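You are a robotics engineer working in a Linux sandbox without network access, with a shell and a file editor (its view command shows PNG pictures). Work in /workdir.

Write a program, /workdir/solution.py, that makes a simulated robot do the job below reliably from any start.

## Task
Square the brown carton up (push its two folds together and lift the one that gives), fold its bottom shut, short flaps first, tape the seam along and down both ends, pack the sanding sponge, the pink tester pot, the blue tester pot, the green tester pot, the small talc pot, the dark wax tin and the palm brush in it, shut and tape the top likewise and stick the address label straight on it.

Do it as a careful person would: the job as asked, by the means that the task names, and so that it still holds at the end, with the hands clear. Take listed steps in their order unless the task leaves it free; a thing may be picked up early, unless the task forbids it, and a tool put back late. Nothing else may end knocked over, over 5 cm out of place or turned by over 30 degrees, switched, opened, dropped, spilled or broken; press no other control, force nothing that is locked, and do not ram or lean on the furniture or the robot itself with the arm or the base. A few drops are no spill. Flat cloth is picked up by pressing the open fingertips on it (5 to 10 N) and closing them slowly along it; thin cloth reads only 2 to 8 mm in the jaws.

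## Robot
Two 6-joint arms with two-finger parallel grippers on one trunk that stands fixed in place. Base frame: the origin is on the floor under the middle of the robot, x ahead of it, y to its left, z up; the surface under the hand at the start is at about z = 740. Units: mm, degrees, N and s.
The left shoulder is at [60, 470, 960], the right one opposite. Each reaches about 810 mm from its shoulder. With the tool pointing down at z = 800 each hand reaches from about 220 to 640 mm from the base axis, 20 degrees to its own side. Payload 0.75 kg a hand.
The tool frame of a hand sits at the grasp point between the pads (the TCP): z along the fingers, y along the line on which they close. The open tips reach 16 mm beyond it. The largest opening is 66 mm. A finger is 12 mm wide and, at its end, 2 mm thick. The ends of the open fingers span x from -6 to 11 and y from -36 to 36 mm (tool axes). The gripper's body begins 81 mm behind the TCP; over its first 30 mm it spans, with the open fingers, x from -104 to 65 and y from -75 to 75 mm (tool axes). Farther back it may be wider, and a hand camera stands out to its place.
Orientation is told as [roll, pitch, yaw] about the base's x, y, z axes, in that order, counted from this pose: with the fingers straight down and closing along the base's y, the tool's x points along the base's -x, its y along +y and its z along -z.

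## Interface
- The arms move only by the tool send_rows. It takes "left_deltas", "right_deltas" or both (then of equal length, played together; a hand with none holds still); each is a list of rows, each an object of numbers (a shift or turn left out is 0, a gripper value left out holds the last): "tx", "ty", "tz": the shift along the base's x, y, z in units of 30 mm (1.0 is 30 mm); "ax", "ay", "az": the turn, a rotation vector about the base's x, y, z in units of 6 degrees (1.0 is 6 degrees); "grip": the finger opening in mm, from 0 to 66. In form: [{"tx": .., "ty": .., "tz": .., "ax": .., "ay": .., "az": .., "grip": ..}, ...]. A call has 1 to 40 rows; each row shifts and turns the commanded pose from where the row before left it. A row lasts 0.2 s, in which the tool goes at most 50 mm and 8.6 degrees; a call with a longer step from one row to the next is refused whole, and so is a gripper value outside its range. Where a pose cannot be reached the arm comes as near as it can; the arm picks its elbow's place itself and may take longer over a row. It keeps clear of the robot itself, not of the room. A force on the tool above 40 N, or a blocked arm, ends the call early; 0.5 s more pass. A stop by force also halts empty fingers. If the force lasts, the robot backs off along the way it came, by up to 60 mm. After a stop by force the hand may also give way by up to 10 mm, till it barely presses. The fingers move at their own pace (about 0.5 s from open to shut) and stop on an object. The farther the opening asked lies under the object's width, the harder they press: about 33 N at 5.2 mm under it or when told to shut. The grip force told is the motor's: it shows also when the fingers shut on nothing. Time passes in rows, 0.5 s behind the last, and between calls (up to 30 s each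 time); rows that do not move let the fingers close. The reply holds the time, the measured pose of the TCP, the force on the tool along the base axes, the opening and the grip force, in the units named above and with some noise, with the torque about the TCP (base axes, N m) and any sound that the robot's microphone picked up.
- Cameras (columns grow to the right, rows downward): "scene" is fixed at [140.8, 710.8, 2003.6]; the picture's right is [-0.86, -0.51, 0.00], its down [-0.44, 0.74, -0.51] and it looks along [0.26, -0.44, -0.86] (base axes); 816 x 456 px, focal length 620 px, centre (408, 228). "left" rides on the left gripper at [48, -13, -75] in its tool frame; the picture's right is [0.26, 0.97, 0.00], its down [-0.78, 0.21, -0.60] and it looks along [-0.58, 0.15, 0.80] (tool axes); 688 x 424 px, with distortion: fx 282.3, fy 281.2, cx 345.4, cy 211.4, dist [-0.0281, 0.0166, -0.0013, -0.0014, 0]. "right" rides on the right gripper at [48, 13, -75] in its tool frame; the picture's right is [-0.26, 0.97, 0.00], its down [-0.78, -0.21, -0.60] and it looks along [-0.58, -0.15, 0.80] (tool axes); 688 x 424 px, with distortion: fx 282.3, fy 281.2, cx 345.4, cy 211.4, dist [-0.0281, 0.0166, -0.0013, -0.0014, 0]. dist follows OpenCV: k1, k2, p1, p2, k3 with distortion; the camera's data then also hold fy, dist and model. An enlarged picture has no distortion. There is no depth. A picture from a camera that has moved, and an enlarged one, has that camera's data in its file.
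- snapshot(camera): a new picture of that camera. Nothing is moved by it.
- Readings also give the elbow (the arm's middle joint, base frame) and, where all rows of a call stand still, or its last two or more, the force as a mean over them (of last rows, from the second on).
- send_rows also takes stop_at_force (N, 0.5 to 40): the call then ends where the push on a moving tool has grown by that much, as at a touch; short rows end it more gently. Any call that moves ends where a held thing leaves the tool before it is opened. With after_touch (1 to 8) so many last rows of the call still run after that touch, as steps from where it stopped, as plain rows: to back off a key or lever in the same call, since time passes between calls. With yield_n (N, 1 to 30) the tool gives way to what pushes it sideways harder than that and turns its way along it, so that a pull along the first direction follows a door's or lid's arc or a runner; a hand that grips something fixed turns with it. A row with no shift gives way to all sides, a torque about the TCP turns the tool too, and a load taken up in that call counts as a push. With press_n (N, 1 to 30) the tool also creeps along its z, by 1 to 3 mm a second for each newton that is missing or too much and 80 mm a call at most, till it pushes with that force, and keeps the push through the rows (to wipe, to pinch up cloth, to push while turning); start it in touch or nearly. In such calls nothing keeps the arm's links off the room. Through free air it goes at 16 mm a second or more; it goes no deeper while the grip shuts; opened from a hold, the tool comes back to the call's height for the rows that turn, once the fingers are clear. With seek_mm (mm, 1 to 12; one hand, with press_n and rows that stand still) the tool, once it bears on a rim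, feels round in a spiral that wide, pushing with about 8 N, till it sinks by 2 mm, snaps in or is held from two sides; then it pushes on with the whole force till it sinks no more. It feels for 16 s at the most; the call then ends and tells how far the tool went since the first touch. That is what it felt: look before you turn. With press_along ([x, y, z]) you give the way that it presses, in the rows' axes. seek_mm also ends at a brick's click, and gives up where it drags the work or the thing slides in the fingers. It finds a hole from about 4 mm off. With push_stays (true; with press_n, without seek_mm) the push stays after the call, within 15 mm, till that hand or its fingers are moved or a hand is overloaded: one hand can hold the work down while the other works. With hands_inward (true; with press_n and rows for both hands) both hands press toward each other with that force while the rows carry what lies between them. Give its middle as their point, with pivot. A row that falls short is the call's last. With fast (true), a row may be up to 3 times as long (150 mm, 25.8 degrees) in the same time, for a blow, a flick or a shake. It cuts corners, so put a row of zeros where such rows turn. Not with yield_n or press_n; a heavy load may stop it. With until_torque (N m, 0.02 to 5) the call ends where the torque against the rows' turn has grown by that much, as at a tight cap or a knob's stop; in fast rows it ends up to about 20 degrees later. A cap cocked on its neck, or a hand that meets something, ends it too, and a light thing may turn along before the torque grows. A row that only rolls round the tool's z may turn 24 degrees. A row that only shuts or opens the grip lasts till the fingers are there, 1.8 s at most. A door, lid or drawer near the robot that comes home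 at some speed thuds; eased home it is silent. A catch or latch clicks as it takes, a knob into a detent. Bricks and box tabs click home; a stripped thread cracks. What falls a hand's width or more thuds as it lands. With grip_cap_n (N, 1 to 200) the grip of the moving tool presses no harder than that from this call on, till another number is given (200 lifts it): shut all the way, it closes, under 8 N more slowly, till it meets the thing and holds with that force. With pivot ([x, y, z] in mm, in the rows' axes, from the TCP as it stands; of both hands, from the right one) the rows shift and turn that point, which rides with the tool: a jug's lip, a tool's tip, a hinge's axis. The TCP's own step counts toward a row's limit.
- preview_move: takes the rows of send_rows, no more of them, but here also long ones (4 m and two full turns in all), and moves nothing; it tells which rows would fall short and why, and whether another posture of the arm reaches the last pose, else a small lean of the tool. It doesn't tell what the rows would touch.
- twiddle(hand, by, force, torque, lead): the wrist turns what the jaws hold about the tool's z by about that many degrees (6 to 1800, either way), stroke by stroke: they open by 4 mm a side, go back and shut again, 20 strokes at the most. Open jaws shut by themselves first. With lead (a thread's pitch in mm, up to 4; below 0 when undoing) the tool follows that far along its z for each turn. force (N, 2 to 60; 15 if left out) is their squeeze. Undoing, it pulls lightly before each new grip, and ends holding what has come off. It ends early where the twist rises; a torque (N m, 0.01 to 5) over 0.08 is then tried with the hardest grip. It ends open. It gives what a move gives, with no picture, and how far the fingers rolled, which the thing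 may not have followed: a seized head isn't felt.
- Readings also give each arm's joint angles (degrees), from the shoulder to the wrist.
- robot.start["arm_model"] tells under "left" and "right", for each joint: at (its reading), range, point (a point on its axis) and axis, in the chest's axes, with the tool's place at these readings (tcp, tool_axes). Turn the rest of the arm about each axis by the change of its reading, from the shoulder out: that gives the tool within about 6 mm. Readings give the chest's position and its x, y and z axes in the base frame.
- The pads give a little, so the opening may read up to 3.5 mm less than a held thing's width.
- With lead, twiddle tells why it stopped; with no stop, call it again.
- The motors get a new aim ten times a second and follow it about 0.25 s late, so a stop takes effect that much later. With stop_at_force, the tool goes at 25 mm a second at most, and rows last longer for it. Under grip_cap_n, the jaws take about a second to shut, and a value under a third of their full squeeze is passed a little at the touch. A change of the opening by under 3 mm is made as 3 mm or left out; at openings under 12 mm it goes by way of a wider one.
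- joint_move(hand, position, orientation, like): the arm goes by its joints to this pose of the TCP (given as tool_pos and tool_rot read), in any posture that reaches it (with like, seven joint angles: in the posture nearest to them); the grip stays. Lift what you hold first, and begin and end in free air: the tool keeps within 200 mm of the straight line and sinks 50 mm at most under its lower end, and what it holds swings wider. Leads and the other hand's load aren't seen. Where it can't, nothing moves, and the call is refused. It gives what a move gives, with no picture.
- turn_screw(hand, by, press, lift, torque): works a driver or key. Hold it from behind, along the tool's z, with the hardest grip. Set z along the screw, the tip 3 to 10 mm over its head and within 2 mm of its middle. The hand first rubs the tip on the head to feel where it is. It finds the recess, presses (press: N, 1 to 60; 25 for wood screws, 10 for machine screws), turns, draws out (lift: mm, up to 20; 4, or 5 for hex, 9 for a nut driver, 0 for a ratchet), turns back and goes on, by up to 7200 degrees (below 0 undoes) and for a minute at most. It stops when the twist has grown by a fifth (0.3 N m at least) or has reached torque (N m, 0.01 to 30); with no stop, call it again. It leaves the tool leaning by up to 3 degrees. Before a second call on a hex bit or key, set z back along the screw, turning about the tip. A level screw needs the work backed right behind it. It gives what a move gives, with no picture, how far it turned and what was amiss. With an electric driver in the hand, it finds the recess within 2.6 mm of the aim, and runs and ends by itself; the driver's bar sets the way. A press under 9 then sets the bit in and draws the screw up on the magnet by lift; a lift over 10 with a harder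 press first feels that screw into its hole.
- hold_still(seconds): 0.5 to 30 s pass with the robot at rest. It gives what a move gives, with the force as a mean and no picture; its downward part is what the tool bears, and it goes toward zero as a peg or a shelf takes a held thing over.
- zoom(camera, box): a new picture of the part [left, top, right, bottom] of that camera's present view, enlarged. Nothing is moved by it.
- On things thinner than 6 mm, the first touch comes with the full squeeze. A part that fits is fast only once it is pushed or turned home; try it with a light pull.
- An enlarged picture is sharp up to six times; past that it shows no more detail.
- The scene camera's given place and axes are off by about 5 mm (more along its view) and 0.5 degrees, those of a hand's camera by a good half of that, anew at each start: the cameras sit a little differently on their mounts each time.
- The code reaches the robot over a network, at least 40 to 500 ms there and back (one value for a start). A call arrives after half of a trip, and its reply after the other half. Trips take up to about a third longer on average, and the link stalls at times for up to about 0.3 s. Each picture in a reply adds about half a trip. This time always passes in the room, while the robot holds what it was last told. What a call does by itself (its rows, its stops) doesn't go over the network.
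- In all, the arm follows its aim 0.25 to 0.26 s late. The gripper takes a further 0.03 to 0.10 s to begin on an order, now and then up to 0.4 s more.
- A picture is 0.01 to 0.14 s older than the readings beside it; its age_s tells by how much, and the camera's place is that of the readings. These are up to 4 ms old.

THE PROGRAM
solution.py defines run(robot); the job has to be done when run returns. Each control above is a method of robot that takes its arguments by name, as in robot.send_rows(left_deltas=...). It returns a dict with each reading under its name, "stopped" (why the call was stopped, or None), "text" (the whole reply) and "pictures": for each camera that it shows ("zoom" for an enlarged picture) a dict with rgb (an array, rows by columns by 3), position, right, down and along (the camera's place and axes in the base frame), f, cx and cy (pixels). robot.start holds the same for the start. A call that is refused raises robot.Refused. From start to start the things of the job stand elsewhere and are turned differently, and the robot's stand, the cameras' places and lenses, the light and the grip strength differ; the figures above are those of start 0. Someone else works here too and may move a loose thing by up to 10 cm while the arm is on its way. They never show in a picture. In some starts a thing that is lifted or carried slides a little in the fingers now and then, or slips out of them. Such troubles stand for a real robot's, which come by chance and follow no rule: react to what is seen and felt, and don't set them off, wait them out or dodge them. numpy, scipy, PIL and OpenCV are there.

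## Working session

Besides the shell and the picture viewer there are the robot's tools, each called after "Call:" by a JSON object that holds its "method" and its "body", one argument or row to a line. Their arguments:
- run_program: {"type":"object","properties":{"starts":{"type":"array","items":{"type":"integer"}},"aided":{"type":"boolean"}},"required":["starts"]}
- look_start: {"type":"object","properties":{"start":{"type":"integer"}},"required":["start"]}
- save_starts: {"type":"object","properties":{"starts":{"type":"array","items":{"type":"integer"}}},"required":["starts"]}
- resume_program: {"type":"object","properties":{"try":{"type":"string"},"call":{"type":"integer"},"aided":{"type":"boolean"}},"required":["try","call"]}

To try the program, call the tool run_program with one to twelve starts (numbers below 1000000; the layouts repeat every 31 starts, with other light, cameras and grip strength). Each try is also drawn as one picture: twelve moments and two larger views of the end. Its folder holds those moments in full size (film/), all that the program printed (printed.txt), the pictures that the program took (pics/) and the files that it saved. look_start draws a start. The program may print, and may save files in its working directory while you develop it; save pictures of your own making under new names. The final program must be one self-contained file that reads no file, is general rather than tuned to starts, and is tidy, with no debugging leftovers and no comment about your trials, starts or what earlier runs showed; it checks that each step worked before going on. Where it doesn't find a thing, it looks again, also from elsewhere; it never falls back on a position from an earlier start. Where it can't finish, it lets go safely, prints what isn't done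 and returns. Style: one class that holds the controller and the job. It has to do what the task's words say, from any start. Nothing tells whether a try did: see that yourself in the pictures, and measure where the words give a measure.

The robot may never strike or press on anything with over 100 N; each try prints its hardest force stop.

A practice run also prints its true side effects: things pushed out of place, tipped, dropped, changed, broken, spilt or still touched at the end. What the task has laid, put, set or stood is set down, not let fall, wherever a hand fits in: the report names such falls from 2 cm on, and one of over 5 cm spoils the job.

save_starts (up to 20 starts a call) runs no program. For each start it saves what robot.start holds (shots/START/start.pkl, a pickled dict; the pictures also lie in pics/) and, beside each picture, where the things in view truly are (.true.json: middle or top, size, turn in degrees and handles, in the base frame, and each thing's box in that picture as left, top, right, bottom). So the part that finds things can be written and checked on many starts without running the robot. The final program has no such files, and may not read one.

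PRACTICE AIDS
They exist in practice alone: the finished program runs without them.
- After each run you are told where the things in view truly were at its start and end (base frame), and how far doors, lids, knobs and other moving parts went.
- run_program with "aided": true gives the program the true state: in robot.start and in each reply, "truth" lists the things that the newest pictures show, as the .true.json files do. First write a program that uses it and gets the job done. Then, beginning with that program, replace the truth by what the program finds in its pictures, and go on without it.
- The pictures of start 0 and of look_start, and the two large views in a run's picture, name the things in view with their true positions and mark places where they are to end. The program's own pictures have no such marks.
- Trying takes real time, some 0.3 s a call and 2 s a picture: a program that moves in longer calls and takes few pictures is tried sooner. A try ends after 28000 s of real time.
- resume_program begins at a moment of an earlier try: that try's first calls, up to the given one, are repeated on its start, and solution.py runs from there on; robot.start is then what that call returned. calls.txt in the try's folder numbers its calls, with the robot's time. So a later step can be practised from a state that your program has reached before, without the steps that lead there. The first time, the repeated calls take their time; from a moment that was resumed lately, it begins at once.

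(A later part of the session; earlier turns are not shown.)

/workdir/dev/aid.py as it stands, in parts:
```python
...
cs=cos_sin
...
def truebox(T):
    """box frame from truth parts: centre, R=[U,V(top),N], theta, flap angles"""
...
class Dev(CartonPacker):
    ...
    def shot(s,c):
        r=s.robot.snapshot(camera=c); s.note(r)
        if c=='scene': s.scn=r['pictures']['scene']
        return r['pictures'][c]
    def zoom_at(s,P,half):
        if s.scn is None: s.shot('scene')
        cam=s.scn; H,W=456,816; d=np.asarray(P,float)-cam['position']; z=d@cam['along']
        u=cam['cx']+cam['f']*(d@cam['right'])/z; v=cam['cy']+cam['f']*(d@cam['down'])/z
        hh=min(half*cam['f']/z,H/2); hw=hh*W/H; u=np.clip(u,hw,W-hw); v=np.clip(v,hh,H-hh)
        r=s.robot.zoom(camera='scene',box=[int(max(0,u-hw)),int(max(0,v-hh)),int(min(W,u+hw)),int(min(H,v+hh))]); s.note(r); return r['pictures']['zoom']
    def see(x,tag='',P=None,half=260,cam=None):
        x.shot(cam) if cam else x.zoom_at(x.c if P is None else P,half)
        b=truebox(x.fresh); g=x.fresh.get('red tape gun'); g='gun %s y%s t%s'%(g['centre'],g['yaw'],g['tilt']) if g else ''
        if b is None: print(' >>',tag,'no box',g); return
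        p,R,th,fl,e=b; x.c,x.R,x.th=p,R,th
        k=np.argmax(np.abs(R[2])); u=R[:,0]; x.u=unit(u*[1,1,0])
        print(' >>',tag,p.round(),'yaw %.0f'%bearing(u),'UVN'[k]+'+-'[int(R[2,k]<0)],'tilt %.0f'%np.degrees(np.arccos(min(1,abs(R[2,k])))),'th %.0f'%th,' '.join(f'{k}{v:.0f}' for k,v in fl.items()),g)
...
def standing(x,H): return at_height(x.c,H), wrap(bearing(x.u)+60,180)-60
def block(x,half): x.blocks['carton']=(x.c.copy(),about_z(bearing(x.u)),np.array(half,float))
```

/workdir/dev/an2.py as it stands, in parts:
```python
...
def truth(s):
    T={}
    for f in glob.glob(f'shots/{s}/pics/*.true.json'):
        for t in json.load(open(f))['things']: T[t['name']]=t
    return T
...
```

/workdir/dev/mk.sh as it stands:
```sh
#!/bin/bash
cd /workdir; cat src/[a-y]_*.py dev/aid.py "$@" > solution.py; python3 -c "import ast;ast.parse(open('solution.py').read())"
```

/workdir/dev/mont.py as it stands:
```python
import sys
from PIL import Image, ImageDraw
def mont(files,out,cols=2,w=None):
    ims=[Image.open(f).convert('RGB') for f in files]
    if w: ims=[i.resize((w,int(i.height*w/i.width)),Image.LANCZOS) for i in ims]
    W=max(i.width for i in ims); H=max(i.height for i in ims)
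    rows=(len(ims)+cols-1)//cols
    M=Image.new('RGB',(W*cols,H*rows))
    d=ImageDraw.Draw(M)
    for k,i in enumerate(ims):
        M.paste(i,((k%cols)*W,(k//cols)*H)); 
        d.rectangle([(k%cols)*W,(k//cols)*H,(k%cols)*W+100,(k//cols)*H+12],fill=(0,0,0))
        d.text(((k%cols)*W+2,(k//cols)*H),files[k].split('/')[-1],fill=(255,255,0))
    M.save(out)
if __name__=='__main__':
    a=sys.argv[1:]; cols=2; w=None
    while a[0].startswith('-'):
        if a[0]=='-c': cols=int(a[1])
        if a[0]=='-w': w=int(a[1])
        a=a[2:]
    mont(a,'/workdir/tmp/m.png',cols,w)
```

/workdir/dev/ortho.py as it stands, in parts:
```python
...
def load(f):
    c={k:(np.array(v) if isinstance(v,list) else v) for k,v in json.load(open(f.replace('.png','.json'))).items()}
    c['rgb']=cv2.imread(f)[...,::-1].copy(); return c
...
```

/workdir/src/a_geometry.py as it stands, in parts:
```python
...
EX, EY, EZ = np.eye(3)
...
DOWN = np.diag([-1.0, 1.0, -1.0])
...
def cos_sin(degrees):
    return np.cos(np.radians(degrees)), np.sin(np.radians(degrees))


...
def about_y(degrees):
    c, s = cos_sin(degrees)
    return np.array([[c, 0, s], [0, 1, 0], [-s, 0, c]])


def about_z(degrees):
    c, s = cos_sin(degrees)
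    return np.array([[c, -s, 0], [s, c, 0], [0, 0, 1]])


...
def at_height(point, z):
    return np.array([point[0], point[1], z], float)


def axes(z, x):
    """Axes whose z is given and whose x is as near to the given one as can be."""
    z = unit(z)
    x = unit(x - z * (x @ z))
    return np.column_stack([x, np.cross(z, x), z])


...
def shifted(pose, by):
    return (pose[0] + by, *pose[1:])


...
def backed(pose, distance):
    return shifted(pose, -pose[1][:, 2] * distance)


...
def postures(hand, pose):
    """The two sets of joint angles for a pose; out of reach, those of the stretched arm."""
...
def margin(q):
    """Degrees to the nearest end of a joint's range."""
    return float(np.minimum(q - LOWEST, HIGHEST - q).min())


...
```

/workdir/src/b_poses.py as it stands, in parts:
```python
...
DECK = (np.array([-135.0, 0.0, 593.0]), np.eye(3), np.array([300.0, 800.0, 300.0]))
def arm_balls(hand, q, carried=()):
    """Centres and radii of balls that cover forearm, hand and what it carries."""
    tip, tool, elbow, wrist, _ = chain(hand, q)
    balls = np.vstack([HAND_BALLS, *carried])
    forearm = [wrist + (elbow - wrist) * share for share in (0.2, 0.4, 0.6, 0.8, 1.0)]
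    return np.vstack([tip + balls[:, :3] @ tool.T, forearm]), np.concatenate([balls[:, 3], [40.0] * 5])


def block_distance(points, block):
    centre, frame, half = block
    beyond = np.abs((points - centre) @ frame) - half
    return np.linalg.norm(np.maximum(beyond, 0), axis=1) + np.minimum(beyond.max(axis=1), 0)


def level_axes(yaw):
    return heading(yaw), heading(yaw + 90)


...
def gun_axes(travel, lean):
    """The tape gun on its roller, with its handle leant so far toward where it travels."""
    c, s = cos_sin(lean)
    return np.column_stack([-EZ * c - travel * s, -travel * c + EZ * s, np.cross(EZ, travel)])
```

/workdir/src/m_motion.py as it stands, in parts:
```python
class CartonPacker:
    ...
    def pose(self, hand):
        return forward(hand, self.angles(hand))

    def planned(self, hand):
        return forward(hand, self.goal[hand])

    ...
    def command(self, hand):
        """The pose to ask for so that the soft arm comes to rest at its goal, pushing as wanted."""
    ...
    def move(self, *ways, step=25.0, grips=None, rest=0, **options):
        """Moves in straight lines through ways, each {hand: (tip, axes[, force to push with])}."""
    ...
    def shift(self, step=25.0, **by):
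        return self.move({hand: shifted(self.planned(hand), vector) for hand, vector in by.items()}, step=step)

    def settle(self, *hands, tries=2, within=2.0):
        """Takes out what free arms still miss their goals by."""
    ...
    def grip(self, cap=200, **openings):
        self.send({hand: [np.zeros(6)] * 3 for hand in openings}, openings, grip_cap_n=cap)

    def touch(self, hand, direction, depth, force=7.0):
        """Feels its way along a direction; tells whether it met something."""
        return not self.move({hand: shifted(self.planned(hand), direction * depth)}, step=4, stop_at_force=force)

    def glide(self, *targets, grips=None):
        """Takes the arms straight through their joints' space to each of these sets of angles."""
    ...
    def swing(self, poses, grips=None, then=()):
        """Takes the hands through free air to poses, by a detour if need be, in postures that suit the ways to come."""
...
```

Call:
{"method": "resume_program", "body": {
  "try": "041_start9",
  "call": 72,
  "aided": true
}}

```text
start 9: the program ran to its end; ended at 189 s after 48 calls; force stops 1, the hardest at 40 N; side effects: kit carton back bottom is still touched; kit carton front bottom is still touched; picture: runs/042_start9/film.png
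truly, at the start (base frame, mm): brown carton middle [427.0, 141.0, 742.0], turned -87.0 degrees; sanding sponge middle [427.0, 377.0, 752.0], turned 69.0 degrees; brown carton inside top [377.0, 139.0, 828.0], turned -87.0 degrees; pink tester pot middle [332.0, 340.0, 762.0], turned -96.0 degrees; blue tester pot middle [435.0, 478.0, 762.0], turned 137.0 degrees; green tester pot middle [331.0, 558.0, 762.0], turned 155.0 degrees; small talc pot middle [517.0, 519.0, 762.0], turned -69.0 degrees; dark wax tin middle [302.0, 414.0, 753.0], turned -56.0 degrees; palm brush middle [270.0, 278.0, 761.0], turned 70.0 degrees; address label middle [518.0, -369.0, 815.0], turned -87.0 degrees; brown carton back bottom flap middle [337.0, -34.0, 752.0], turned to 0.0 degrees (shut 90.0, open 0.0); brown carton front bottom flap middle [328.0, 136.0, 742.0], turned to 0.0 degrees (shut 90.0, open 0.0); brown carton left bottom flap middle [330.0, 171.0, 749.0], turned to 0.0 degrees (shut 90.0, open 0.0); brown carton back wall middle [436.0, -28.0, 752.0], turned to 178.0 degrees (shut 90.0, open 0.0); brown carton left wall middle [425.0, 176.0, 749.0], turned to 2.0 degrees (shut 90.0, open 0.0); brown carton back top flap middle [534.0, -23.0, 752.0], turned to 0.0 degrees (shut 90.0, open 0.0)
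truly, at the end (base frame, mm): brown carton middle [377.0, -69.0, 881.0], turned -31.0 degrees; sanding sponge middle [429.0, 385.0, 752.0], turned 67.0 degrees; brown carton inside top [422.0, 6.0, 931.0], turned -31.0 degrees; pink tester pot middle [332.0, 340.0, 762.0], turned -96.0 degrees; blue tester pot middle [435.0, 478.0, 762.0], turned 137.0 degrees; green tester pot middle [331.0, 558.0, 762.0], turned 155.0 degrees; small talc pot middle [517.0, 519.0, 762.0], turned -69.0 degrees; dark wax tin middle [302.0, 414.0, 753.0], turned -56.0 degrees; palm brush middle [270.0, 278.0, 761.0], turned 70.0 degrees; address label middle [518.0, -369.0, 815.0], turned -87.0 degrees; brown carton left bottom flap middle [357.0, 43.0, 931.0], turned to 92.9 degrees (shut 90.0, open 0.0); brown carton front bottom flap middle [399.0, -32.0, 937.0], turned to 90.4 degrees (shut 90.0, open 0.0); brown carton back bottom flap middle [450.0, 40.0, 939.0], turned to 87.5 degrees (shut 90.0, open 0.0); brown carton left wall middle [321.0, 67.0, 881.0], turned to 87.8 degrees (shut 90.0, open 0.0); brown carton right bottom flap middle [493.0, -35.0, 933.0], turned to 90.8 degrees (shut 90.0, open 0.0); brown carton back wall middle [472.0, 77.0, 881.0], turned to 92.2 degrees (shut 90.0, open 0.0)
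truly, parts that move: brown carton back bottom flap turns from 90 (shut) to 0 (open) degrees: 0 at the start, 0 to 87.5 on the way, 87.5 at the end; brown carton front bottom flap turns from 90 (shut) to 0 (open) degrees: 0 at the start, -1.4 to 90.4 on the way, 90.4 at the end; brown carton left bottom flap turns from 90 (shut) to 0 (open) degrees: 0 at the start, -4.8 to 163.6 on the way, 92.9 at the end; brown carton back wall turns from 90 (shut) to 0 (open) degrees: 178 at the start, 90.9 to 178 on the way, 92.2 at the end; brown carton left wall turns from 90 (shut) to 0 (open) degrees: 2 at the start, 2 to 89.2 on the way, 87.8 at the end; brown carton back top flap turns from 90 (shut) to 0 (open) degrees: 0 at the start, 0 to 0 on the way, 0 at the end; brown carton right bottom flap turns from 90 (shut) to 0 (open) degrees: -9.2 at the start, -14.1 to 160.1 on the way, 90.8 at the end; brown carton right wall turns from 90 (shut) to 0 (open) degrees: 85.4 at the start, 85.4 to 89.2 on the way, 87.8 at the end
b5 lb93 rb90 
 t 165.4 l [418.3 101.7 970.2] err [1.5 5.7 1.7] F [2.5, 3.2, -1.3] gap 2.6 r [ 404.9  -62.8 1001.7] err [ 5.8 -7.6  3.1] F [-10.7, -12.5, 0.5] gap 0.0
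 >> 45 [427.  10. 882.] yaw -30 V- tilt 0 th 88 fb30 bb5 lb93 rb90 
 t 166.8 l [419.2 102.8 970. ] err [2.4 6.9 1.5] F [3.5, 3.3, 0.3] gap 2.6 r [412.  -49.3 988.4] err [ 5.  -6.8  0.3] F [-12.0, -13.0, 1.8] gap 0.0
 >> 60 [426.   9. 882.] yaw -30 V- tilt 0 th 88 fb51 bb5 lb93 rb90 
 t 168.3 l [418.  101.8 969.8] err [1.1 5.8 1.3] F [1.9, 1.0, -0.1] gap 2.6 r [418.7 -37.  974.2] err [ 5.5 -4.5  0.1] F [-8.1, -8.6, 5.1] gap 0.0
 >> 75 [425.   6. 881.] yaw -30 V- tilt 0 th 88 fb74 bb4 lb93 rb90 
 t 169.8 l [416.6 100.4 969.7] err [-0.3  4.5  1.2] F [0.0, 1.5, 0.0] gap 2.8 r [422.7 -30.1 954.9] err [ 5.4 -4.1 -2.6] F [-1.3, -3.6, 6.8] gap 0.0
 >> 90 [424.   6. 881.] yaw -31 V- tilt 1 th 89 fb90 bb4 lb93 rb91 
 t 171.2 l [417.3 101.  969.3] err [0.4 5.  0.8] F [0.5, -0.4, -2.2] gap 2.6 r [424.  -28.8 938.6] err [ 4.9 -5.5 -0.9] F [8.4, 4.5, 19.1] gap 0.0
 >> pressed [424.   6. 881.] yaw -31 V- tilt 0 th 89 fb90 bb4 lb93 rb91 
 t 172.9 l [417.3 101.1 969. ] err [0.4 5.2 0.5] F [-1.3, 1.4, -4.5] gap 2.6 r [424.1 -28.7 938.3] err [ 5.1 -5.4 -1.2] F [-0.1, -3.0, 22.5] gap 0.0
 >> creased [425.   5. 881.] yaw -31 V- tilt 1 th 88 fb90 bb34 lb93 rb91 
 >> opened [425.   4. 881.] yaw -31 V- tilt 0 th 88 fb90 bb20 lb93 rb91 
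 >> 40 [425.   4. 881.] yaw -31 V- tilt 0 th 88 fb90 bb35 lb93 rb91 
 t 180.6 l [391.   51.5 985.8] err [ 5.3  5.4 -0. ] F [10.7, -8.2, 7.1] gap 37.0 r [423.7 -29.  938.3] err [ 4.7 -5.7 -1.2] F [-1.6, -2.9, 24.2] gap 0.0
 >> 55 [425.   4. 881.] yaw -31 V- tilt 0 th 88 fb90 bb52 lb93 rb91 
 t 182.1 l [381.7  39.4 975.2] err [2.8 4.2 0.4] F [7.7, -4.9, 5.7] gap 36.9 r [423.7 -29.  938.3] err [ 4.7 -5.7 -1.2] F [-0.8, -3.6, 22.9] gap 0.0
 >> 72 [425.   4. 881.] yaw -31 V- tilt 0 th 88 fb90 bb77 lb93 rb91 
 t 183.5 l [372.7  29.6 951.9] err [-0.9  2.9 -6.9] F [6.8, -7.2, 5.7] gap 36.6 r [423.7 -29.  938.3] err [ 4.7 -5.7 -1.2] F [-0.3, -3.1, 24.0] gap 0.0
 >> 90 [425.   4. 880.] yaw -31 V- tilt 0 th 88 fb90 bb87 lb93 rb91 
 t 185.0 l [372.6  28.6 943. ] err [1.2 5.6 3.5] F [2.0, -3.1, 15.4] gap 35.8 r [423.8 -29.2 938.2] err [ 4.8 -5.9 -1.3] F [-0.8, -2.0, 22.1] gap 0.0
 >> shut [425.   4. 881.] yaw -31 V- tilt 0 th 88 fb90 bb88 lb93 rb91 
 t 188.7 l [372.3  28.2 942.6] err [1.  5.2 3.1] F [-4.9, 6.3, 23.6] gap 35.8 r [ 426.   -77.  1018.8] err [ 2.8 -3.9 -0.7] F [1.9, 1.2, -4.6] gap 0.0
```

```bash
cd /workdir && head -14 runs/042_start9/printed.txt | cut -c1-220; tail -3 runs/042_start9/calls.txt; python3 dev/mont.py -c 3 -w 520 $(ls runs/042_start9/pics/*zoom.png | tail -1) runs/038_start9/pics/{003_right,029_right,050_left,057_left,068_left}.png
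```

```text
 >> start [363.  -5. 881.] yaw -89 V- tilt 0 th 88 fb-1 bb-0 lb93 rb90 
 >> held [364.  -4. 881.] yaw -89 V- tilt 0 th 88 fb2 bb1 lb93 rb90 
 >> carried [419.  -5. 888.] yaw -34 V- tilt 3 th 89 fb1 bb4 lb93 rb90 
 >> 0 [421.   0. 887.] yaw -34 V- tilt 3 th 88 fb2 bb4 lb93 rb90 
 t 162.4 l [416.7  97.1 972. ] err [-0.2  1.2  3.5] F [2.8, -2.5, -0.4] gap 2.5 r [ 380.8  -85.9 1010.6] err [ 0.5 -0.7  4.1] F [-8.7, -6.4, -3.2] gap 0.0
 >> 15 [423.   2. 886.] yaw -32 V- tilt 3 th 88 fb8 bb5 lb93 rb90 
 t 163.9 l [416.2  97.9 971.3] err [-0.6  1.9  2.8] F [1.7, 0.7, -0.5] gap 2.5 r [ 392.4  -72.9 1008.8] err [ 2.4 -3.2  3.9] F [-10.3, -9.6, -3.2] gap 0.0
 >> 30 [427.   7. 883.] yaw -30 V- tilt 1 th 88 fb14 bb5 lb93 rb90 
 t 165.4 l [418.3 101.7 970.2] err [1.5 5.7 1.7] F [2.5, 3.2, -1.3] gap 2.6 r [ 404.9  -62.8 1001.7] err [ 5.8 -7.6  3.1] F [-10.7, -12.5, 0.5] gap 0.0
 >> 45 [427.  10. 882.] yaw -30 V- tilt 0 th 88 fb30 bb5 lb93 rb90 
 t 166.8 l [419.2 102.8 970. ] err [2.4 6.9 1.5] F [3.5, 3.3, 0.3] gap 2.6 r [412.  -49.3 988.4] err [ 5.  -6.8  0.3] F [-12.0, -13.0, 1.8] gap 0.0
 >> 60 [426.   9. 882.] yaw -30 V- tilt 0 th 88 fb51 bb5 lb93 rb90 
 t 168.3 l [418.  101.8 969.8] err [1.1 5.8 1.3] F [1.9, 1.0, -0.1] gap 2.6 r [418.7 -37.  974.2] err [ 5.5 -4.5  0.1] F [-8.1, -8.6, 5.1] gap 0.0
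 >> 75 [425.   6. 881.] yaw -30 V- tilt 0 th 88 fb74 bb4 lb93 rb90 
118 187.3 s send_rows
119 188.7 s send_rows
120 188.8 s zoom
```

View /workdir/tmp/m.png

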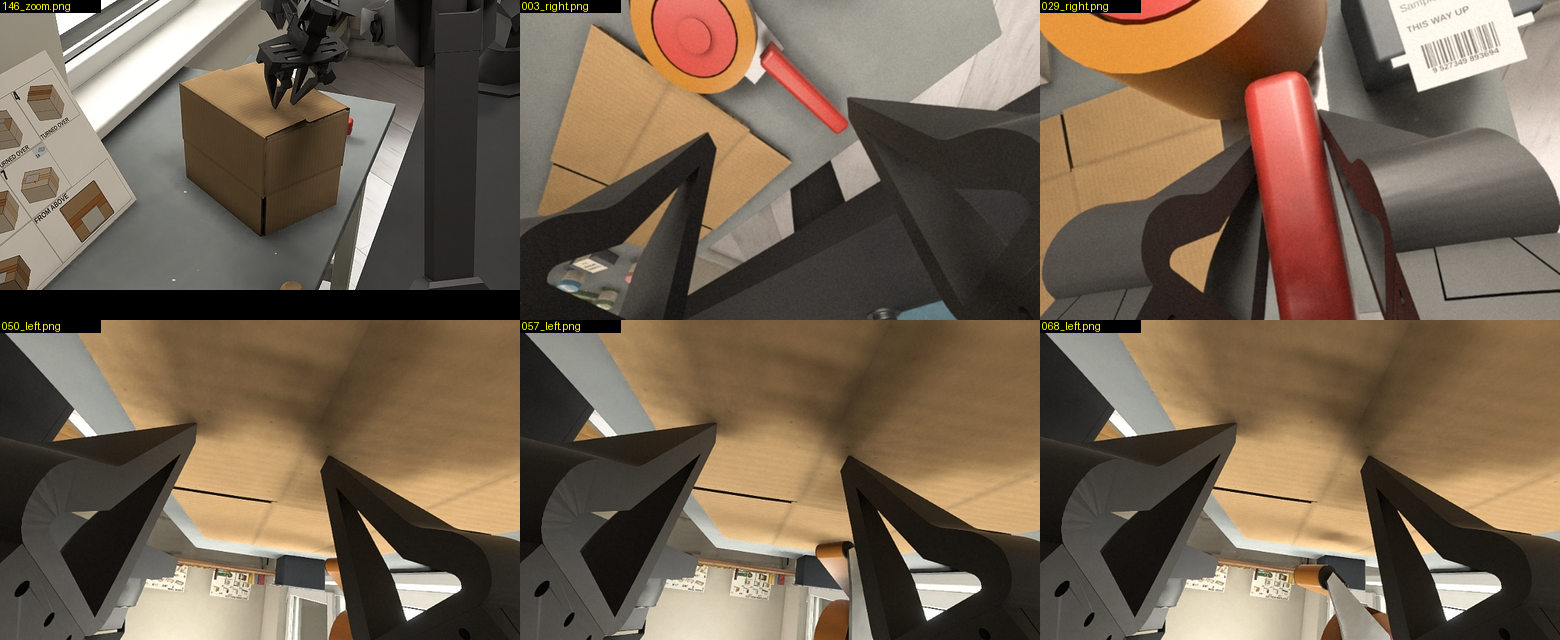

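```bash
cd /workdir && cat > dev/gun.py <<'E'
class GunDev(Dev):
    def hp(x,P,G): return (P+G@x.tg,G@x.Rt)
    def look(x,tag,P=None,half=200,cam=None,fit=False):
        x.shot(cam) if cam else x.zoom_at(x.c+EZ*60 if P is None else P,half); t=x.fresh.get('red tape gun',{})
        tip,R=x.pose('right'); G=R@x.Rt.T; P=tip-G@x.tg; b=truebox(x.fresh)
        loc=lambda p:G.T@(np.array(p)-P)
        u,v=level_axes(x.yaw); B=np.column_stack([u,v,EZ])
        print(tag,'t',x.reading['time_s'],'roller',(P-x.top)@B,'err',(tip-x.planned('right')[0])@B,'F',(x.reading['right_contact_force']@B),
              *(['c',loc(t['centre']),t['yaw'],t['tilt']] if t else []),*([b[0].round(),{k:round(v) for k,v in b[3].items() if k in('fb','bb','ft','bt')}] if b else []),[(k,v) for k,v in x.fresh.items() if 'tape' in k and 'gun' not in k])
        if fit and t:
            G2=G@about_y(t['tilt']-np.degrees(np.arccos(G[2,2]))); P2=np.array(t['centre'])-G2@[-141,50,0]
            x.Rt=G2.T@R; x.tg=G2.T@(tip-P2); print('  fit',x.tg,x.Rt[:,2])
    def grasp_frame(x):
        cb,sb=cs(40); x.Rt=axes(np.array([sb,0,-cb]),np.array([cb,0,sb])); x.tg=np.array([-172,33,-21.])
    def take(x,Lb):
        x.swing({'right':(at_height(Lb+(-120,100,0),960),DOWN@about_z(-150))}); x.shot('right')
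        g=x.truth['red tape gun']; G0=about_z(g['yaw']); P0=np.array(g['centre'])-G0@[-141,50,0]; x.grasp_frame()
        grasp=x.hp(P0,G0); top=shifted(backed(grasp,70),EZ*60)
        x.swing({'right':top},{'right':45}); x.move({'right':backed(grasp,60)}); x.settle('right')
        x.move({'right':shifted(backed(grasp,0),EZ*8-G0[:,0]*8)},step=10); x.settle('right'); x.touch('right',-EZ,25); x.shift(right=EZ*3); x.touch('right',G0[:,0],14); x.shift(right=-G0[:,0]*3); x.grip(right=0); x.look('gripped',cam='right')
        x.load['right']=(4.0,x.Rt.T@(np.array([-120,50,0])-x.tg))
        x.shift(right=EZ*250-EY*30); x.settle('right'); x.look('high',cam='right')
E
cat > dev/e.py <<'E'
def run(robot):
    x=GunDev(robot,1500); x.see('start'); block(x,(125,90,100)); x.blocks['carton'][0][2]=840
    x.force['left']=-24*EZ; x.aim['left']=x.command('left')
    x.top,x.yaw=standing(x,940.); u,v=level_axes(x.yaw); s=-u
    x.take(np.array([518,-369,815.]))
    def at(a,dz,lam,F=(0,0)): return {'right':(*x.hp(x.top+u*a+EZ*dz,gun_axes(s,lam)),u*F[0]+EZ*F[1])}
    a=at(175,60,0)['right']; x.glide({'right':max(postures('right',a),key=margin)}); x.settle('right'); x.look('upright',x.top+u*175+EZ*150,fit=True)
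    x.move(at(175,60,0)); x.settle('right'); x.look('upright',x.top+u*175+EZ*150,fit=True); x.look('',cam='left')
    x.move(at(160,-60,0)); x.settle('right'); x.look('down')
    x.move(at(134,-60,0),at(134,-60,0,(-6,0)),step=6,rest=3); x.look('press')
    x.move(at(134,-30,0,(-6,0)),at(134,0,0,(-6,0)),step=8); x.look('edge',cam='left')
    x.move(at(130,9,0,(-4,-4)),at(122,12,0,(0,-8)),at(90,12,0,(0,-8)),step=6); x.look('top',cam='left')
    x.move(at(45,12,0,(0,-8)),step=8); x.look('45',cam='left'); x.look('')
E
dev/mk.sh dev/gun.py dev/e.py
```

```text
(no output)
```

Call:
{"method": "resume_program", "body": {
  "try": "042_start9",
  "call": 120,
  "aided": true
}}

```text
start 9: the program crashed; ended at 197 s after 5 calls; force stops 1, the hardest at 40 N; side effects: kit carton back bottom is still touched; kit carton front bottom is still touched; picture: runs/043_start9/film.png
truly, at the start (base frame, mm): brown carton middle [427.0, 141.0, 742.0], turned -87.0 degrees; sanding sponge middle [427.0, 377.0, 752.0], turned 69.0 degrees; brown carton inside top [377.0, 139.0, 828.0], turned -87.0 degrees; pink tester pot middle [332.0, 340.0, 762.0], turned -96.0 degrees; blue tester pot middle [435.0, 478.0, 762.0], turned 137.0 degrees; green tester pot middle [331.0, 558.0, 762.0], turned 155.0 degrees; small talc pot middle [517.0, 519.0, 762.0], turned -69.0 degrees; dark wax tin middle [302.0, 414.0, 753.0], turned -56.0 degrees; palm brush middle [270.0, 278.0, 761.0], turned 70.0 degrees; address label middle [518.0, -369.0, 815.0], turned -87.0 degrees; brown carton back bottom flap middle [337.0, -34.0, 752.0], turned to 0.0 degrees (shut 90.0, open 0.0); brown carton front bottom flap middle [328.0, 136.0, 742.0], turned to 0.0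 degrees (shut 90.0, open 0.0); brown carton left bottom flap middle [330.0, 171.0, 749.0], turned to 0.0 degrees (shut 90.0, open 0.0); brown carton back wall middle [436.0, -28.0, 752.0], turned to 178.0 degrees (shut 90.0, open 0.0); brown carton left wall middle [425.0, 176.0, 749.0], turned to 2.0 degrees (shut 90.0, open 0.0); brown carton back top flap middle [534.0, -23.0, 752.0], turned to 0.0 degrees (shut 90.0, open 0.0)
truly, at the end (base frame, mm): brown carton middle [377.0, -69.0, 881.0], turned -31.0 degrees; sanding sponge middle [429.0, 385.0, 752.0], turned 67.0 degrees; brown carton inside top [422.0, 5.0, 931.0], turned -31.0 degrees; pink tester pot middle [332.0, 340.0, 762.0], turned -96.0 degrees; blue tester pot middle [435.0, 478.0, 762.0], turned 137.0 degrees; green tester pot middle [331.0, 558.0, 762.0], turned 155.0 degrees; small talc pot middle [517.0, 519.0, 762.0], turned -69.0 degrees; dark wax tin middle [302.0, 414.0, 753.0], turned -56.0 degrees; palm brush middle [270.0, 278.0, 761.0], turned 70.0 degrees; address label middle [518.0, -369.0, 815.0], turned -87.0 degrees; brown carton left bottom flap middle [356.0, 43.0, 931.0], turned to 92.9 degrees (shut 90.0, open 0.0); brown carton front bottom flap middle [399.0, -32.0, 937.0], turned to 90.4 degrees (shut 90.0, open 0.0); brown carton back bottom flap middle [450.0, 39.0, 939.0], turned to 87.7 degrees (shut 90.0, open 0.0); brown carton left wall middle [320.0, 67.0, 881.0], turned to 87.8 degrees (shut 90.0, open 0.0); brown carton back wall middle [472.0, 76.0, 881.0], turned to 92.2 degrees (shut 90.0, open 0.0); brown carton right bottom flap middle [493.0, -36.0, 932.0], turned to 91.0 degrees (shut 90.0, open 0.0)
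truly, parts that move: brown carton back bottom flap turns from 90 (shut) to 0 (open) degrees: 0 at the start, 0 to 87.7 on the way, 87.7 at the end; brown carton front bottom flap turns from 90 (shut) to 0 (open) degrees: 0 at the start, -1.4 to 90.4 on the way, 90.4 at the end; brown carton left bottom flap turns from 90 (shut) to 0 (open) degrees: 0 at the start, 0 to 92.9 on the way, 92.9 at the end; brown carton back wall turns from 90 (shut) to 0 (open) degrees: 178 at the start, 90.9 to 178 on the way, 92.2 at the end; brown carton left wall turns from 90 (shut) to 0 (open) degrees: 2 at the start, 2 to 89 on the way, 87.8 at the end; brown carton back top flap turns from 90 (shut) to 0 (open) degrees: 0 at the start, 0 to 0 on the way, 0 at the end; brown carton right bottom flap turns from 90 (shut) to 0 (open) degrees: 90.2 at the start, 90.1 to 91.4 on the way, 91 at the end; brown carton right wall turns from 90 (shut) to 0 (open) degrees: 88.3 at the start, 87.8 to 89.1 on the way, 87.8 at the end
 >> start [425.   4. 881.] yaw -31 V- tilt 0 th 88 fb90 bb88 lb93 rb91 
Traceback (most recent call last):
  File "solution.py", line 671, in run
    x.take(np.array([518,-369,815.]))
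    ~~~~~~^^^^^^^^^^^^^^^^^^^^^^^^^^^
  File "solution.py", line 661, in take
    g=x.truth['red tape gun']; G0=about_z(g['yaw']); P0=np.array(g['centre'])-G0@[-141,50,0]; x.grasp_frame()
      ~~~~~~~^^^^^^^^^^^^^^^^
KeyError: 'red tape gun'
```

```bash
cd /workdir && head -3 runs/038_start9/printed.txt | cut -c1-250; sed -i 's/Lb+(-120,100,0),960/Lb+(-90,118,0),930/' dev/gun.py; dev/mk.sh dev/gun.py dev/e.py
```

```text
gripped t 24.3 roller [ 594.2 -269.2  762.9] err [-5.7 -2.  -2.6] F [4.2, 3.4, -0.1] T [0.05, 0.21, 0.12] 32.1 c [-129.4   45.9    5.4] h [-223.2   29.1    4.5] 2.0 0 []
high t 28.0 roller [ 600.8 -269.3  911.5] err [1.5 0.9 4.6] F [-5.0, -3.3, -2.3] T [-0.33, 0.22, -0.15] 31.7 c [-131.5   42.3   -1.6] h [-226.    28.3    5.2] 0.0 4 []
high t 33.9 roller [ 601.2 -268.6  911.3] err [1.9 1.4 4.4] F [-3.3, -3.1, -1.5] T [-0.28, 0.27, -0.06] 31.6 c [-131.9   41.8   -1.4] h [-225.4   27.8    5.4] 0.0 4 []
```

Call:
{"method": "resume_program", "body": {
  "try": "042_start9",
  "call": 120,
  "aided": true
}}

```text
start 9: the program crashed; ended at 197 s after 5 calls; force stops 0; side effects: kit carton back bottom is still touched; kit carton front bottom is still touched; picture: runs/044_start9/film.png
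truly, at the start (base frame, mm): brown carton middle [427.0, 141.0, 742.0], turned -87.0 degrees; sanding sponge middle [427.0, 377.0, 752.0], turned 69.0 degrees; brown carton inside top [377.0, 139.0, 828.0], turned -87.0 degrees; pink tester pot middle [332.0, 340.0, 762.0], turned -96.0 degrees; blue tester pot middle [435.0, 478.0, 762.0], turned 137.0 degrees; green tester pot middle [331.0, 558.0, 762.0], turned 155.0 degrees; small talc pot middle [517.0, 519.0, 762.0], turned -69.0 degrees; dark wax tin middle [302.0, 414.0, 753.0], turned -56.0 degrees; palm brush middle [270.0, 278.0, 761.0], turned 70.0 degrees; address label middle [518.0, -369.0, 815.0], turned -87.0 degrees; brown carton back bottom flap middle [337.0, -34.0, 752.0], turned to 0.0 degrees (shut 90.0, open 0.0); brown carton front bottom flap middle [328.0, 136.0, 742.0], turned to 0.0 degrees (shut 90.0, open 0.0); brown carton left bottom flap middle [330.0, 171.0, 749.0], turned to 0.0 degrees (shut 90.0, open 0.0); brown carton back wall middle [436.0, -28.0, 752.0], turned to 178.0 degrees (shut 90.0, open 0.0); brown carton left wall middle [425.0, 176.0, 749.0], turned to 2.0 degrees (shut 90.0, open 0.0); brown carton back top flap middle [534.0, -23.0, 752.0], turned to 0.0 degrees (shut 90.0, open 0.0)
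truly, at the end (base frame, mm): brown carton middle [377.0, -69.0, 881.0], turned -31.0 degrees; sanding sponge middle [429.0, 385.0, 752.0], turned 67.0 degrees; brown carton inside top [422.0, 5.0, 931.0], turned -31.0 degrees; pink tester pot middle [332.0, 340.0, 762.0], turned -96.0 degrees; blue tester pot middle [435.0, 478.0, 762.0], turned 137.0 degrees; green tester pot middle [331.0, 558.0, 762.0], turned 155.0 degrees; small talc pot middle [517.0, 519.0, 762.0], turned -69.0 degrees; dark wax tin middle [302.0, 414.0, 753.0], turned -56.0 degrees; palm brush middle [270.0, 278.0, 761.0], turned 70.0 degrees; address label middle [518.0, -369.0, 815.0], turned -87.0 degrees; brown carton left bottom flap middle [356.0, 43.0, 931.0], turned to 92.9 degrees (shut 90.0, open 0.0); brown carton front bottom flap middle [399.0, -32.0, 937.0], turned to 90.4 degrees (shut 90.0, open 0.0); brown carton back bottom flap middle [450.0, 39.0, 939.0], turned to 87.7 degrees (shut 90.0, open 0.0); brown carton left wall middle [320.0, 67.0, 881.0], turned to 87.8 degrees (shut 90.0, open 0.0); brown carton back wall middle [472.0, 76.0, 881.0], turned to 92.2 degrees (shut 90.0, open 0.0); brown carton right bottom flap middle [493.0, -36.0, 932.0], turned to 91.0 degrees (shut 90.0, open 0.0)
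truly, parts that move: brown carton back bottom flap turns from 90 (shut) to 0 (open) degrees: 0 at the start, 0 to 87.7 on the way, 87.7 at the end; brown carton front bottom flap turns from 90 (shut) to 0 (open) degrees: 0 at the start, 0 to 90.4 on the way, 90.4 at the end; brown carton left bottom flap turns from 90 (shut) to 0 (open) degrees: 0 at the start, 0 to 92.9 on the way, 92.9 at the end; brown carton back wall turns from 90 (shut) to 0 (open) degrees: 178 at the start, 92.2 to 178 on the way, 92.2 at the end; brown carton left wall turns from 90 (shut) to 0 (open) degrees: 2 at the start, 2 to 87.8 on the way, 87.8 at the end; brown carton back top flap turns from 90 (shut) to 0 (open) degrees: 0 at the start, 0 to 0 on the way, 0 at the end; brown carton right bottom flap turns from 90 (shut) to 0 (open) degrees: 90.8 at the start, 90.8 to 91 on the way, 91 at the end
 >> start [425.   4. 881.] yaw -31 V- tilt 0 th 88 fb90 bb88 lb93 rb91 
Traceback (most recent call last):
  File "solution.py", line 671, in run
    x.take(np.array([518,-369,815.]))
    ~~~~~~^^^^^^^^^^^^^^^^^^^^^^^^^^^
  File "solution.py", line 661, in take
    g=x.truth['red tape gun']; G0=about_z(g['yaw']); P0=np.array(g['centre'])-G0@[-141,50,0]; x.grasp_frame()
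      ~~~~~~~^^^^^^^^^^^^^^^^
KeyError: 'red tape gun'
```

```bash
cd /workdir && python3 - <<'E'
s=open('dev/gun.py').read()
s=s.replace("x.swing({'right':(at_height(Lb+(-90,118,0),930),DOWN@about_z(-150))}); x.shot('right')\n        g=x.truth['red tape gun']","g=dict(centre=(463,-226,765.),yaw=2)")
open('dev/gun.py','w').write(s)
E
dev/mk.sh dev/gun.py dev/e.py
```

```text
(no output)
```

Call:
{"method": "resume_program", "body": {
  "try": "042_start9",
  "call": 120,
  "aided": true
}}

```text
start 9: the program ran to its end; ended at 244 s after 42 calls; force stops 3, the hardest at 40 N; side effects: kit carton back bottom is still touched; kit carton front bottom is still touched; kit gun is still touched; picture: runs/045_start9/film.png
truly, at the start (base frame, mm): brown carton middle [427.0, 141.0, 742.0], turned -87.0 degrees; sanding sponge middle [427.0, 377.0, 752.0], turned 69.0 degrees; brown carton inside top [377.0, 139.0, 828.0], turned -87.0 degrees; pink tester pot middle [332.0, 340.0, 762.0], turned -96.0 degrees; blue tester pot middle [435.0, 478.0, 762.0], turned 137.0 degrees; green tester pot middle [331.0, 558.0, 762.0], turned 155.0 degrees; small talc pot middle [517.0, 519.0, 762.0], turned -69.0 degrees; dark wax tin middle [302.0, 414.0, 753.0], turned -56.0 degrees; palm brush middle [270.0, 278.0, 761.0], turned 70.0 degrees; address label middle [518.0, -369.0, 815.0], turned -87.0 degrees; brown carton back bottom flap middle [337.0, -34.0, 752.0], turned to 0.0 degrees (shut 90.0, open 0.0); brown carton front bottom flap middle [328.0, 136.0, 742.0], turned to 0.0 degrees (shut 90.0, open 0.0); brown carton left bottom flap middle [330.0, 171.0, 749.0], turned to 0.0 degrees (shut 90.0, open 0.0); brown carton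 back wall middle [436.0, -28.0, 752.0], turned to 178.0 degrees (shut 90.0, open 0.0); brown carton left wall middle [425.0, 176.0, 749.0], turned to 2.0 degrees (shut 90.0, open 0.0); brown carton back top flap middle [534.0, -23.0, 752.0], turned to 0.0 degrees (shut 90.0, open 0.0)
truly, at the end (base frame, mm): brown carton middle [365.0, -64.0, 881.0], turned -30.0 degrees; sanding sponge middle [429.0, 385.0, 752.0], turned 67.0 degrees; brown carton inside top [409.0, 10.0, 931.0], turned -30.0 degrees; pink tester pot middle [332.0, 340.0, 762.0], turned -96.0 degrees; blue tester pot middle [435.0, 478.0, 762.0], turned 137.0 degrees; green tester pot middle [331.0, 558.0, 762.0], turned 155.0 degrees; small talc pot middle [517.0, 519.0, 762.0], turned -69.0 degrees; dark wax tin middle [302.0, 414.0, 753.0], turned -56.0 degrees; palm brush middle [270.0, 278.0, 761.0], turned 70.0 degrees; address label middle [518.0, -369.0, 815.0], turned -87.0 degrees; brown carton left bottom flap middle [343.0, 47.0, 931.0], turned to 92.6 degrees (shut 90.0, open 0.0); brown carton front bottom flap middle [387.0, -27.0, 941.0], turned to 85.5 degrees (shut 90.0, open 0.0); brown carton back bottom flap middle [437.0, 45.0, 943.0], turned to 82.7 degrees (shut 90.0, open 0.0); red tape gun middle [548.0, -78.0, 1065.0], turned -48.0 degrees; brown carton left wall middle [307.0, 71.0, 881.0], turned to 87.9 degrees (shut 90.0, open 0.0); brown carton right bottom flap middle [480.0, -30.0, 933.0], turned to 90.1 degrees (shut 90.0, open 0.0)
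truly, parts that move: brown carton back bottom flap turns from 90 (shut) to 0 (open) degrees: 0 at the start, 0 to 87.7 on the way, 82.7 at the end; brown carton front bottom flap turns from 90 (shut) to 0 (open) degrees: 0 at the start, 0 to 90.4 on the way, 85.5 at the end; brown carton left bottom flap turns from 90 (shut) to 0 (open) degrees: 0 at the start, 0 to 92.9 on the way, 92.6 at the end; brown carton back wall turns from 90 (shut) to 0 (open) degrees: 178 at the start, 92.2 to 178 on the way, 92.2 at the end; brown carton left wall turns from 90 (shut) to 0 (open) degrees: 2 at the start, 2 to 87.9 on the way, 87.9 at the end; brown carton back top flap turns from 90 (shut) to 0 (open) degrees: 0 at the start, 0 to 0 on the way, 0 at the end; brown carton right bottom flap turns from 90 (shut) to 0 (open) degrees: 90.8 at the start, 90.1 to 91 on the way, 90.1 at the end
 >> start [425.   4. 881.] yaw -31 V- tilt 0 th 88 fb90 bb88 lb93 rb91 
gripped t 211.0 roller [ 290.9 -151.2 -172.4] err [-2.6 -5.  -2.1] F [ 1.4  4.8 -3.3] c [-132.8   54.    -0.5] 3.0 0 [425.   3. 881.] {'fb': 90, 'bb': 87} []
high t 215.9 roller [ 309.  -171.3   88.9] err [0.5 0.7 5.3] F [-1.9 -4.9 -3. ] c [-125.8   54.6    2.9] 3.0 3 [425.   3. 881.] {'fb': 89, 'bb': 86} []
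  !! limit right [ 27.4  42.3  17.   24.3  76.5 -27.5]
upright t 227.0 roller [118.4 -15.7  57.7] err [-0.9 -3.4 -0.1] F [-1.4 -2.  -5.6] c [-129.4   52.5    5.7] 136.0 92 [425.   3. 881.] {'fb': 88, 'bb': 85} []
  fit [-182.7   30.5  -28.1] [ 0.7  0.  -0.7]
  !! limit right [ 27.9  41.9  17.   23.5  77.6 -26.9]
upright t 230.7 roller [157.3 -32.6  42. ] err [-0.2 -2.6  7.7] F [-3.7 -5.7 -4.7] c [-143.7   48.8    0.2] 77.0 91 [425.   3. 881.] {'fb': 87, 'bb': 84} []
  fit [-179.8   31.6  -28.5] [ 0.7 -0.  -0.7]
 t 230.7 roller [156.1 -31.8  44.7] err [-0.2 -2.6  7.7] F [-3.7 -5.7 -4.7] c [-141.    49.5   -0.9] 77.0 91 [425.   3. 881.] {'fb': 87, 'bb': 84} []
  !! stopped 232.4 stopped in row 3 (right hand): the force on the tool passed its limit at 40 N (the readings are from after the
down t 232.4 roller [155.1 -25.1 -33.4] err [0. 0. 0.] F [-5.  -7.7 -6.5] c [-139.8   51.    -3.9] -165.0 87 [425.   3. 881.] {'fb': 87, 'bb': 84} []
  !! stopped 233.9 stopped in row 4 (right hand): the force on the tool passed its limit at 40 N (the readings are from after the
press t 233.9 roller [149.6 -26.4 -68.7] err [0. 0. 0.] F [ -6.9 -13.1 -10.5] c [-142.7   52.3   -3.1] -160.0 85 [425.   3. 881.] {'fb': 87, 'bb': 84} []
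  !! stopped 235.8 stopped in row 6 (right hand): the force on the tool passed its limit at 40 N (the readings are from after the
edge t 235.8 roller [139.4 -16.4 -79.3] err [0. 0. 0.] F [-3.1 -6.7 -5.5] c [-140.2   51.5   -4.1] -152.0 84 [425.   3. 881.] {'fb': 86, 'bb': 83} []
  !! limit right [ 32.6  44.   18.3  20.   74.1 -24.1]
top t 241.5 roller [131.7 -18.3 -18.6] err [ 35.7  -8.3 -31.5] F [16.9 23.   3.4] c [-139.2   53.1   -3.8] -77.0 87 [425.   3. 881.] {'fb': 86, 'bb': 83} []
45 t 243.6 roller [102.9 -19.4 -18.3] err [ 44.1  -8.5 -30.4] F [15.1 21.2  3. ] c [-139.9   56.    -4.3] -48.0 87 [412.   8. 880.] {'fb': 86, 'bb': 83} []
 t 243.6 roller [102.9 -19.4 -18.3] err [ 44.1  -8.5 -30.4] F [15.1 21.2  3. ] c [-139.9   56.    -4.3] -48.0 87 [412.   8. 880.] {'fb': 86, 'bb': 83} []
```

```bash
cd /workdir && cat > tmp/r.py <<'E'
import sys
src=open('src/a_geometry.py').read()+open('src/b_poses.py').read(); exec(src)
np.set_printoptions(precision=0,suppress=True,linewidth=200)
def ev(c,yaw,beta,top,lam1=0):
    cb,sb=cos_sin(beta); Rt=axes(np.array([sb,0,-cb]),np.array([cb,0,sb])); tg=np.array([-180,32,-26.])
    u,v=level_axes(yaw); T=np.array([*c,top]); q3=999; m=999; cl=999
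    gun=np.array([(0,0,0,28),(-107,60,0,60),(-200,33,0,20),(-285,33,0,20)],float)
    for a,dz,lam in ((165,-60,lam1),(134,0,lam1),(122,13,lam1),(0,13,15),(-122,13,35),(-134,-62,52),(-160,-62,30),(-160,-62,52)):
        G=gun_axes(-u,lam); P=T+u*a+EZ*dz; q=max(postures('right',(P+G@tg,G@Rt)),key=margin)
        q3=min(q3,q[2]); m=min(m,margin(q)); C,r=arm_balls('right',q)
        C=np.vstack([C,P+gun[:,:3]@G.T]); r=np.concatenate([r,gun[:,3]]); cl=min(cl,(block_distance(C,DECK)-r).min())
    return q3,m,cl
for beta in (40,30):
  for top in (940,858):
    print('beta',beta,'top',top)
    for yaw in (-15,-25,-35,-45,-55,-65):
        out=[]
        for cx in (350,380,410,440):
            best=[]
            for cy in range(-120,61,20):
                q3,m,cl=ev((cx,cy),yaw,beta,top)
                if q3>=40 and m>=8 and cl>=15: best.append(cy)
            out.append('%d:%s'%(cx,(min(best),max(best)) if best else '-'))
        print('  ',yaw,*out)
E
python3 tmp/r.py
```

```text
beta 40 top 940
   -15 350:- 380:(-120, -60) 410:(-120, -120) 440:-
   -25 350:- 380:(-120, 0) 410:(-120, -40) 440:(-120, -100)
   -35 350:(-120, -40) 380:(-120, -20) 410:(-120, -20) 440:(-120, -20)
   -45 350:(-120, -100) 380:(-120, -100) 410:(-120, -80) 440:(-120, -80)
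   -55 350:- 380:- 410:- 440:-
   -65 350:- 380:- 410:- 440:-
beta 40 top 858
   -15 350:- 380:- 410:- 440:-
   -25 350:- 380:- 410:- 440:-
   -35 350:- 380:- 410:- 440:-
   -45 350:- 380:- 410:- 440:(-120, -80)
   -55 350:- 380:- 410:- 440:-
   -65 350:- 380:- 410:- 440:-
beta 30 top 940
   -15 350:- 380:(-120, 0) 410:(-120, -60) 440:(-120, -120)
   -25 350:- 380:(-120, 60) 410:(-120, 20) 440:(-120, -20)
   -35 350:(-120, 0) 380:(-120, 20) 410:(-120, 20) 440:(-120, 20)
   -45 350:(-120, -60) 380:(-120, -60) 410:(-120, -60) 440:(-120, -60)
   -55 350:(-120, -120) 380:(-120, -120) 410:(-120, -120) 440:(-120, -120)
   -65 350:- 380:- 410:- 440:-
beta 30 top 858
   -15 350:- 380:- 410:- 440:-
   -25 350:- 380:- 410:- 440:-
   -35 350:- 380:- 410:- 440:-
   -45 350:- 380:- 410:- 440:-
   -55 350:- 380:- 410:- 440:-
   -65 350:- 380:- 410:- 440:-
```

```bash
cd /workdir && cat > tmp/r2.py <<'E'
exec(open('tmp/r.py').read().split('def ev')[0])
def det(c,yaw,beta,top,lams=(0,0,0,15,35,52,30,52)):
    cb,sb=cos_sin(beta); Rt=axes(np.array([sb,0,-cb]),np.array([cb,0,sb])); tg=np.array([-180,32,-26.])
    u,v=level_axes(yaw); T=np.array([*c,top]); print(c,yaw,beta,top)
    gun=np.array([(0,0,0,28),(-107,60,0,60),(-200,33,0,20),(-285,33,0,20)],float)
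    for (a,dz),lam in zip(((165,-60),(134,0),(122,13),(0,13),(-122,13),(-134,-62),(-160,-62),(-160,-62)),lams):
        G=gun_axes(-u,lam); P=T+u*a+EZ*dz; q=max(postures('right',(P+G@tg,G@Rt)),key=margin)
        C,r=arm_balls('right',q); d=(block_distance(C,DECK)-r); g=block_distance(P+gun[:,:3]@G.T,DECK)-gun[:,3]
        print('  ',a,dz,lam,q,'arm %.0f(%d) gun %.0f'%(d.min(),d.argmin(),g.min()))
det((410,-20),-35,40,858); det((410,-20),-35,40,940)
E
python3 tmp/r2.py
```

```text
(410, -20) -35 40 858
   165 -60 0 [ 27.  29.  77.  39.  35. -52.] arm 270(17) gun 352
   134 0 0 [ 31.  23.  73.  30.  40. -40.] arm 282(17) gun 327
   122 13 0 [ 32.  22.  73.  27.  41. -37.] arm 285(17) gun 317
   0 13 15 [ 58.  15.  84. -23.  32.  10.] arm 232(9) gun 217
   -122 13 35 [ 85.  30.  68. -57.  57.  35.] arm 136(3) gun 108
   -134 -62 52 [ 93.  48.  61. -72.  66.  43.] arm 12(3) gun 37
   -160 -62 30 [ 86.  34.  73. -60.  51.  48.] arm 68(3) gun 56
   -160 -62 52 [ 95.  52.  53. -70.  69.  39.] arm 11(1) gun 17
(410, -20) -35 40 940
   165 -60 0 [ 27.  26.  65.  29.  47. -40.] arm 276(17) gun 352
   134 0 0 [ 31.  24.  57.  23.  54. -30.] arm 281(17) gun 330
   122 13 0 [ 32.  23.  55.  21.  56. -28.] arm 282(17) gun 322
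   0 13 15 [ 58.  14.  69. -16.  47.   2.] arm 296(9) gun 224
   -122 13 35 [ 85.  30.  52. -50.  66.  21.] arm 215(1) gun 129
   -134 -62 52 [ 93.  43.  54. -68.  70.  31.] arm 94(3) gun 78
   -160 -62 30 [ 86.  31.  63. -52.  59.  34.] arm 146(1) gun 86
   -160 -62 52 [ 95.  48.  45. -67.  74.  27.] arm 92(1) gun 64
```

```bash
cd /workdir && cat > dev/e.py <<'E'
def run(robot):
    x=GunDev(robot,1500); x.see('start'); block(x,(125,90,100)); x.blocks['carton'][0][2]=840
    x.force['left']=-24*EZ; x.aim['left']=x.command('left')
    x.top,x.yaw=standing(x,940.); u,v=level_axes(x.yaw); s=-u
    x.take(np.array([518,-369,815.])); x.tg=np.array([-180,32,-26.])
    def at(a,dz,lam,F=(0,0)): return {'right':(*x.hp(x.top+u*a+EZ*dz,gun_axes(s,lam)),u*F[0]+EZ*F[1])}
    a=at(170,-55,10)['right']; b=shifted(a,-v*130); x.glide({'right':max(postures('right',b),key=margin)}); x.move({'right':a}); x.settle('right'); x.look('upright',x.top+u*175+EZ*50,fit=True)
    x.move(at(160,-60,10)); x.settle('right'); x.look('down')
    x.move(at(134,-60,10),at(134,-60,10,(-6,0)),step=6,rest=3); x.look('press')
    x.move(at(134,-30,10,(-6,0)),at(134,0,10,(-6,0)),step=8); x.look('edge',cam='left')
    x.move(at(130,9,10,(-4,-4)),at(122,12,10,(0,-8)),at(90,12,10,(0,-8)),step=6); x.look('top',cam='left')
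    x.move(at(55,12,10,(0,-8)),step=8); x.look('55',cam='left'); x.look('')
E
sed -i "s/x.shift(right=EZ\*250-EY\*30)/x.shift(right=EZ*170-EY*30)/" dev/gun.py; dev/mk.sh dev/gun.py dev/e.py
```

```text
(no output)
```

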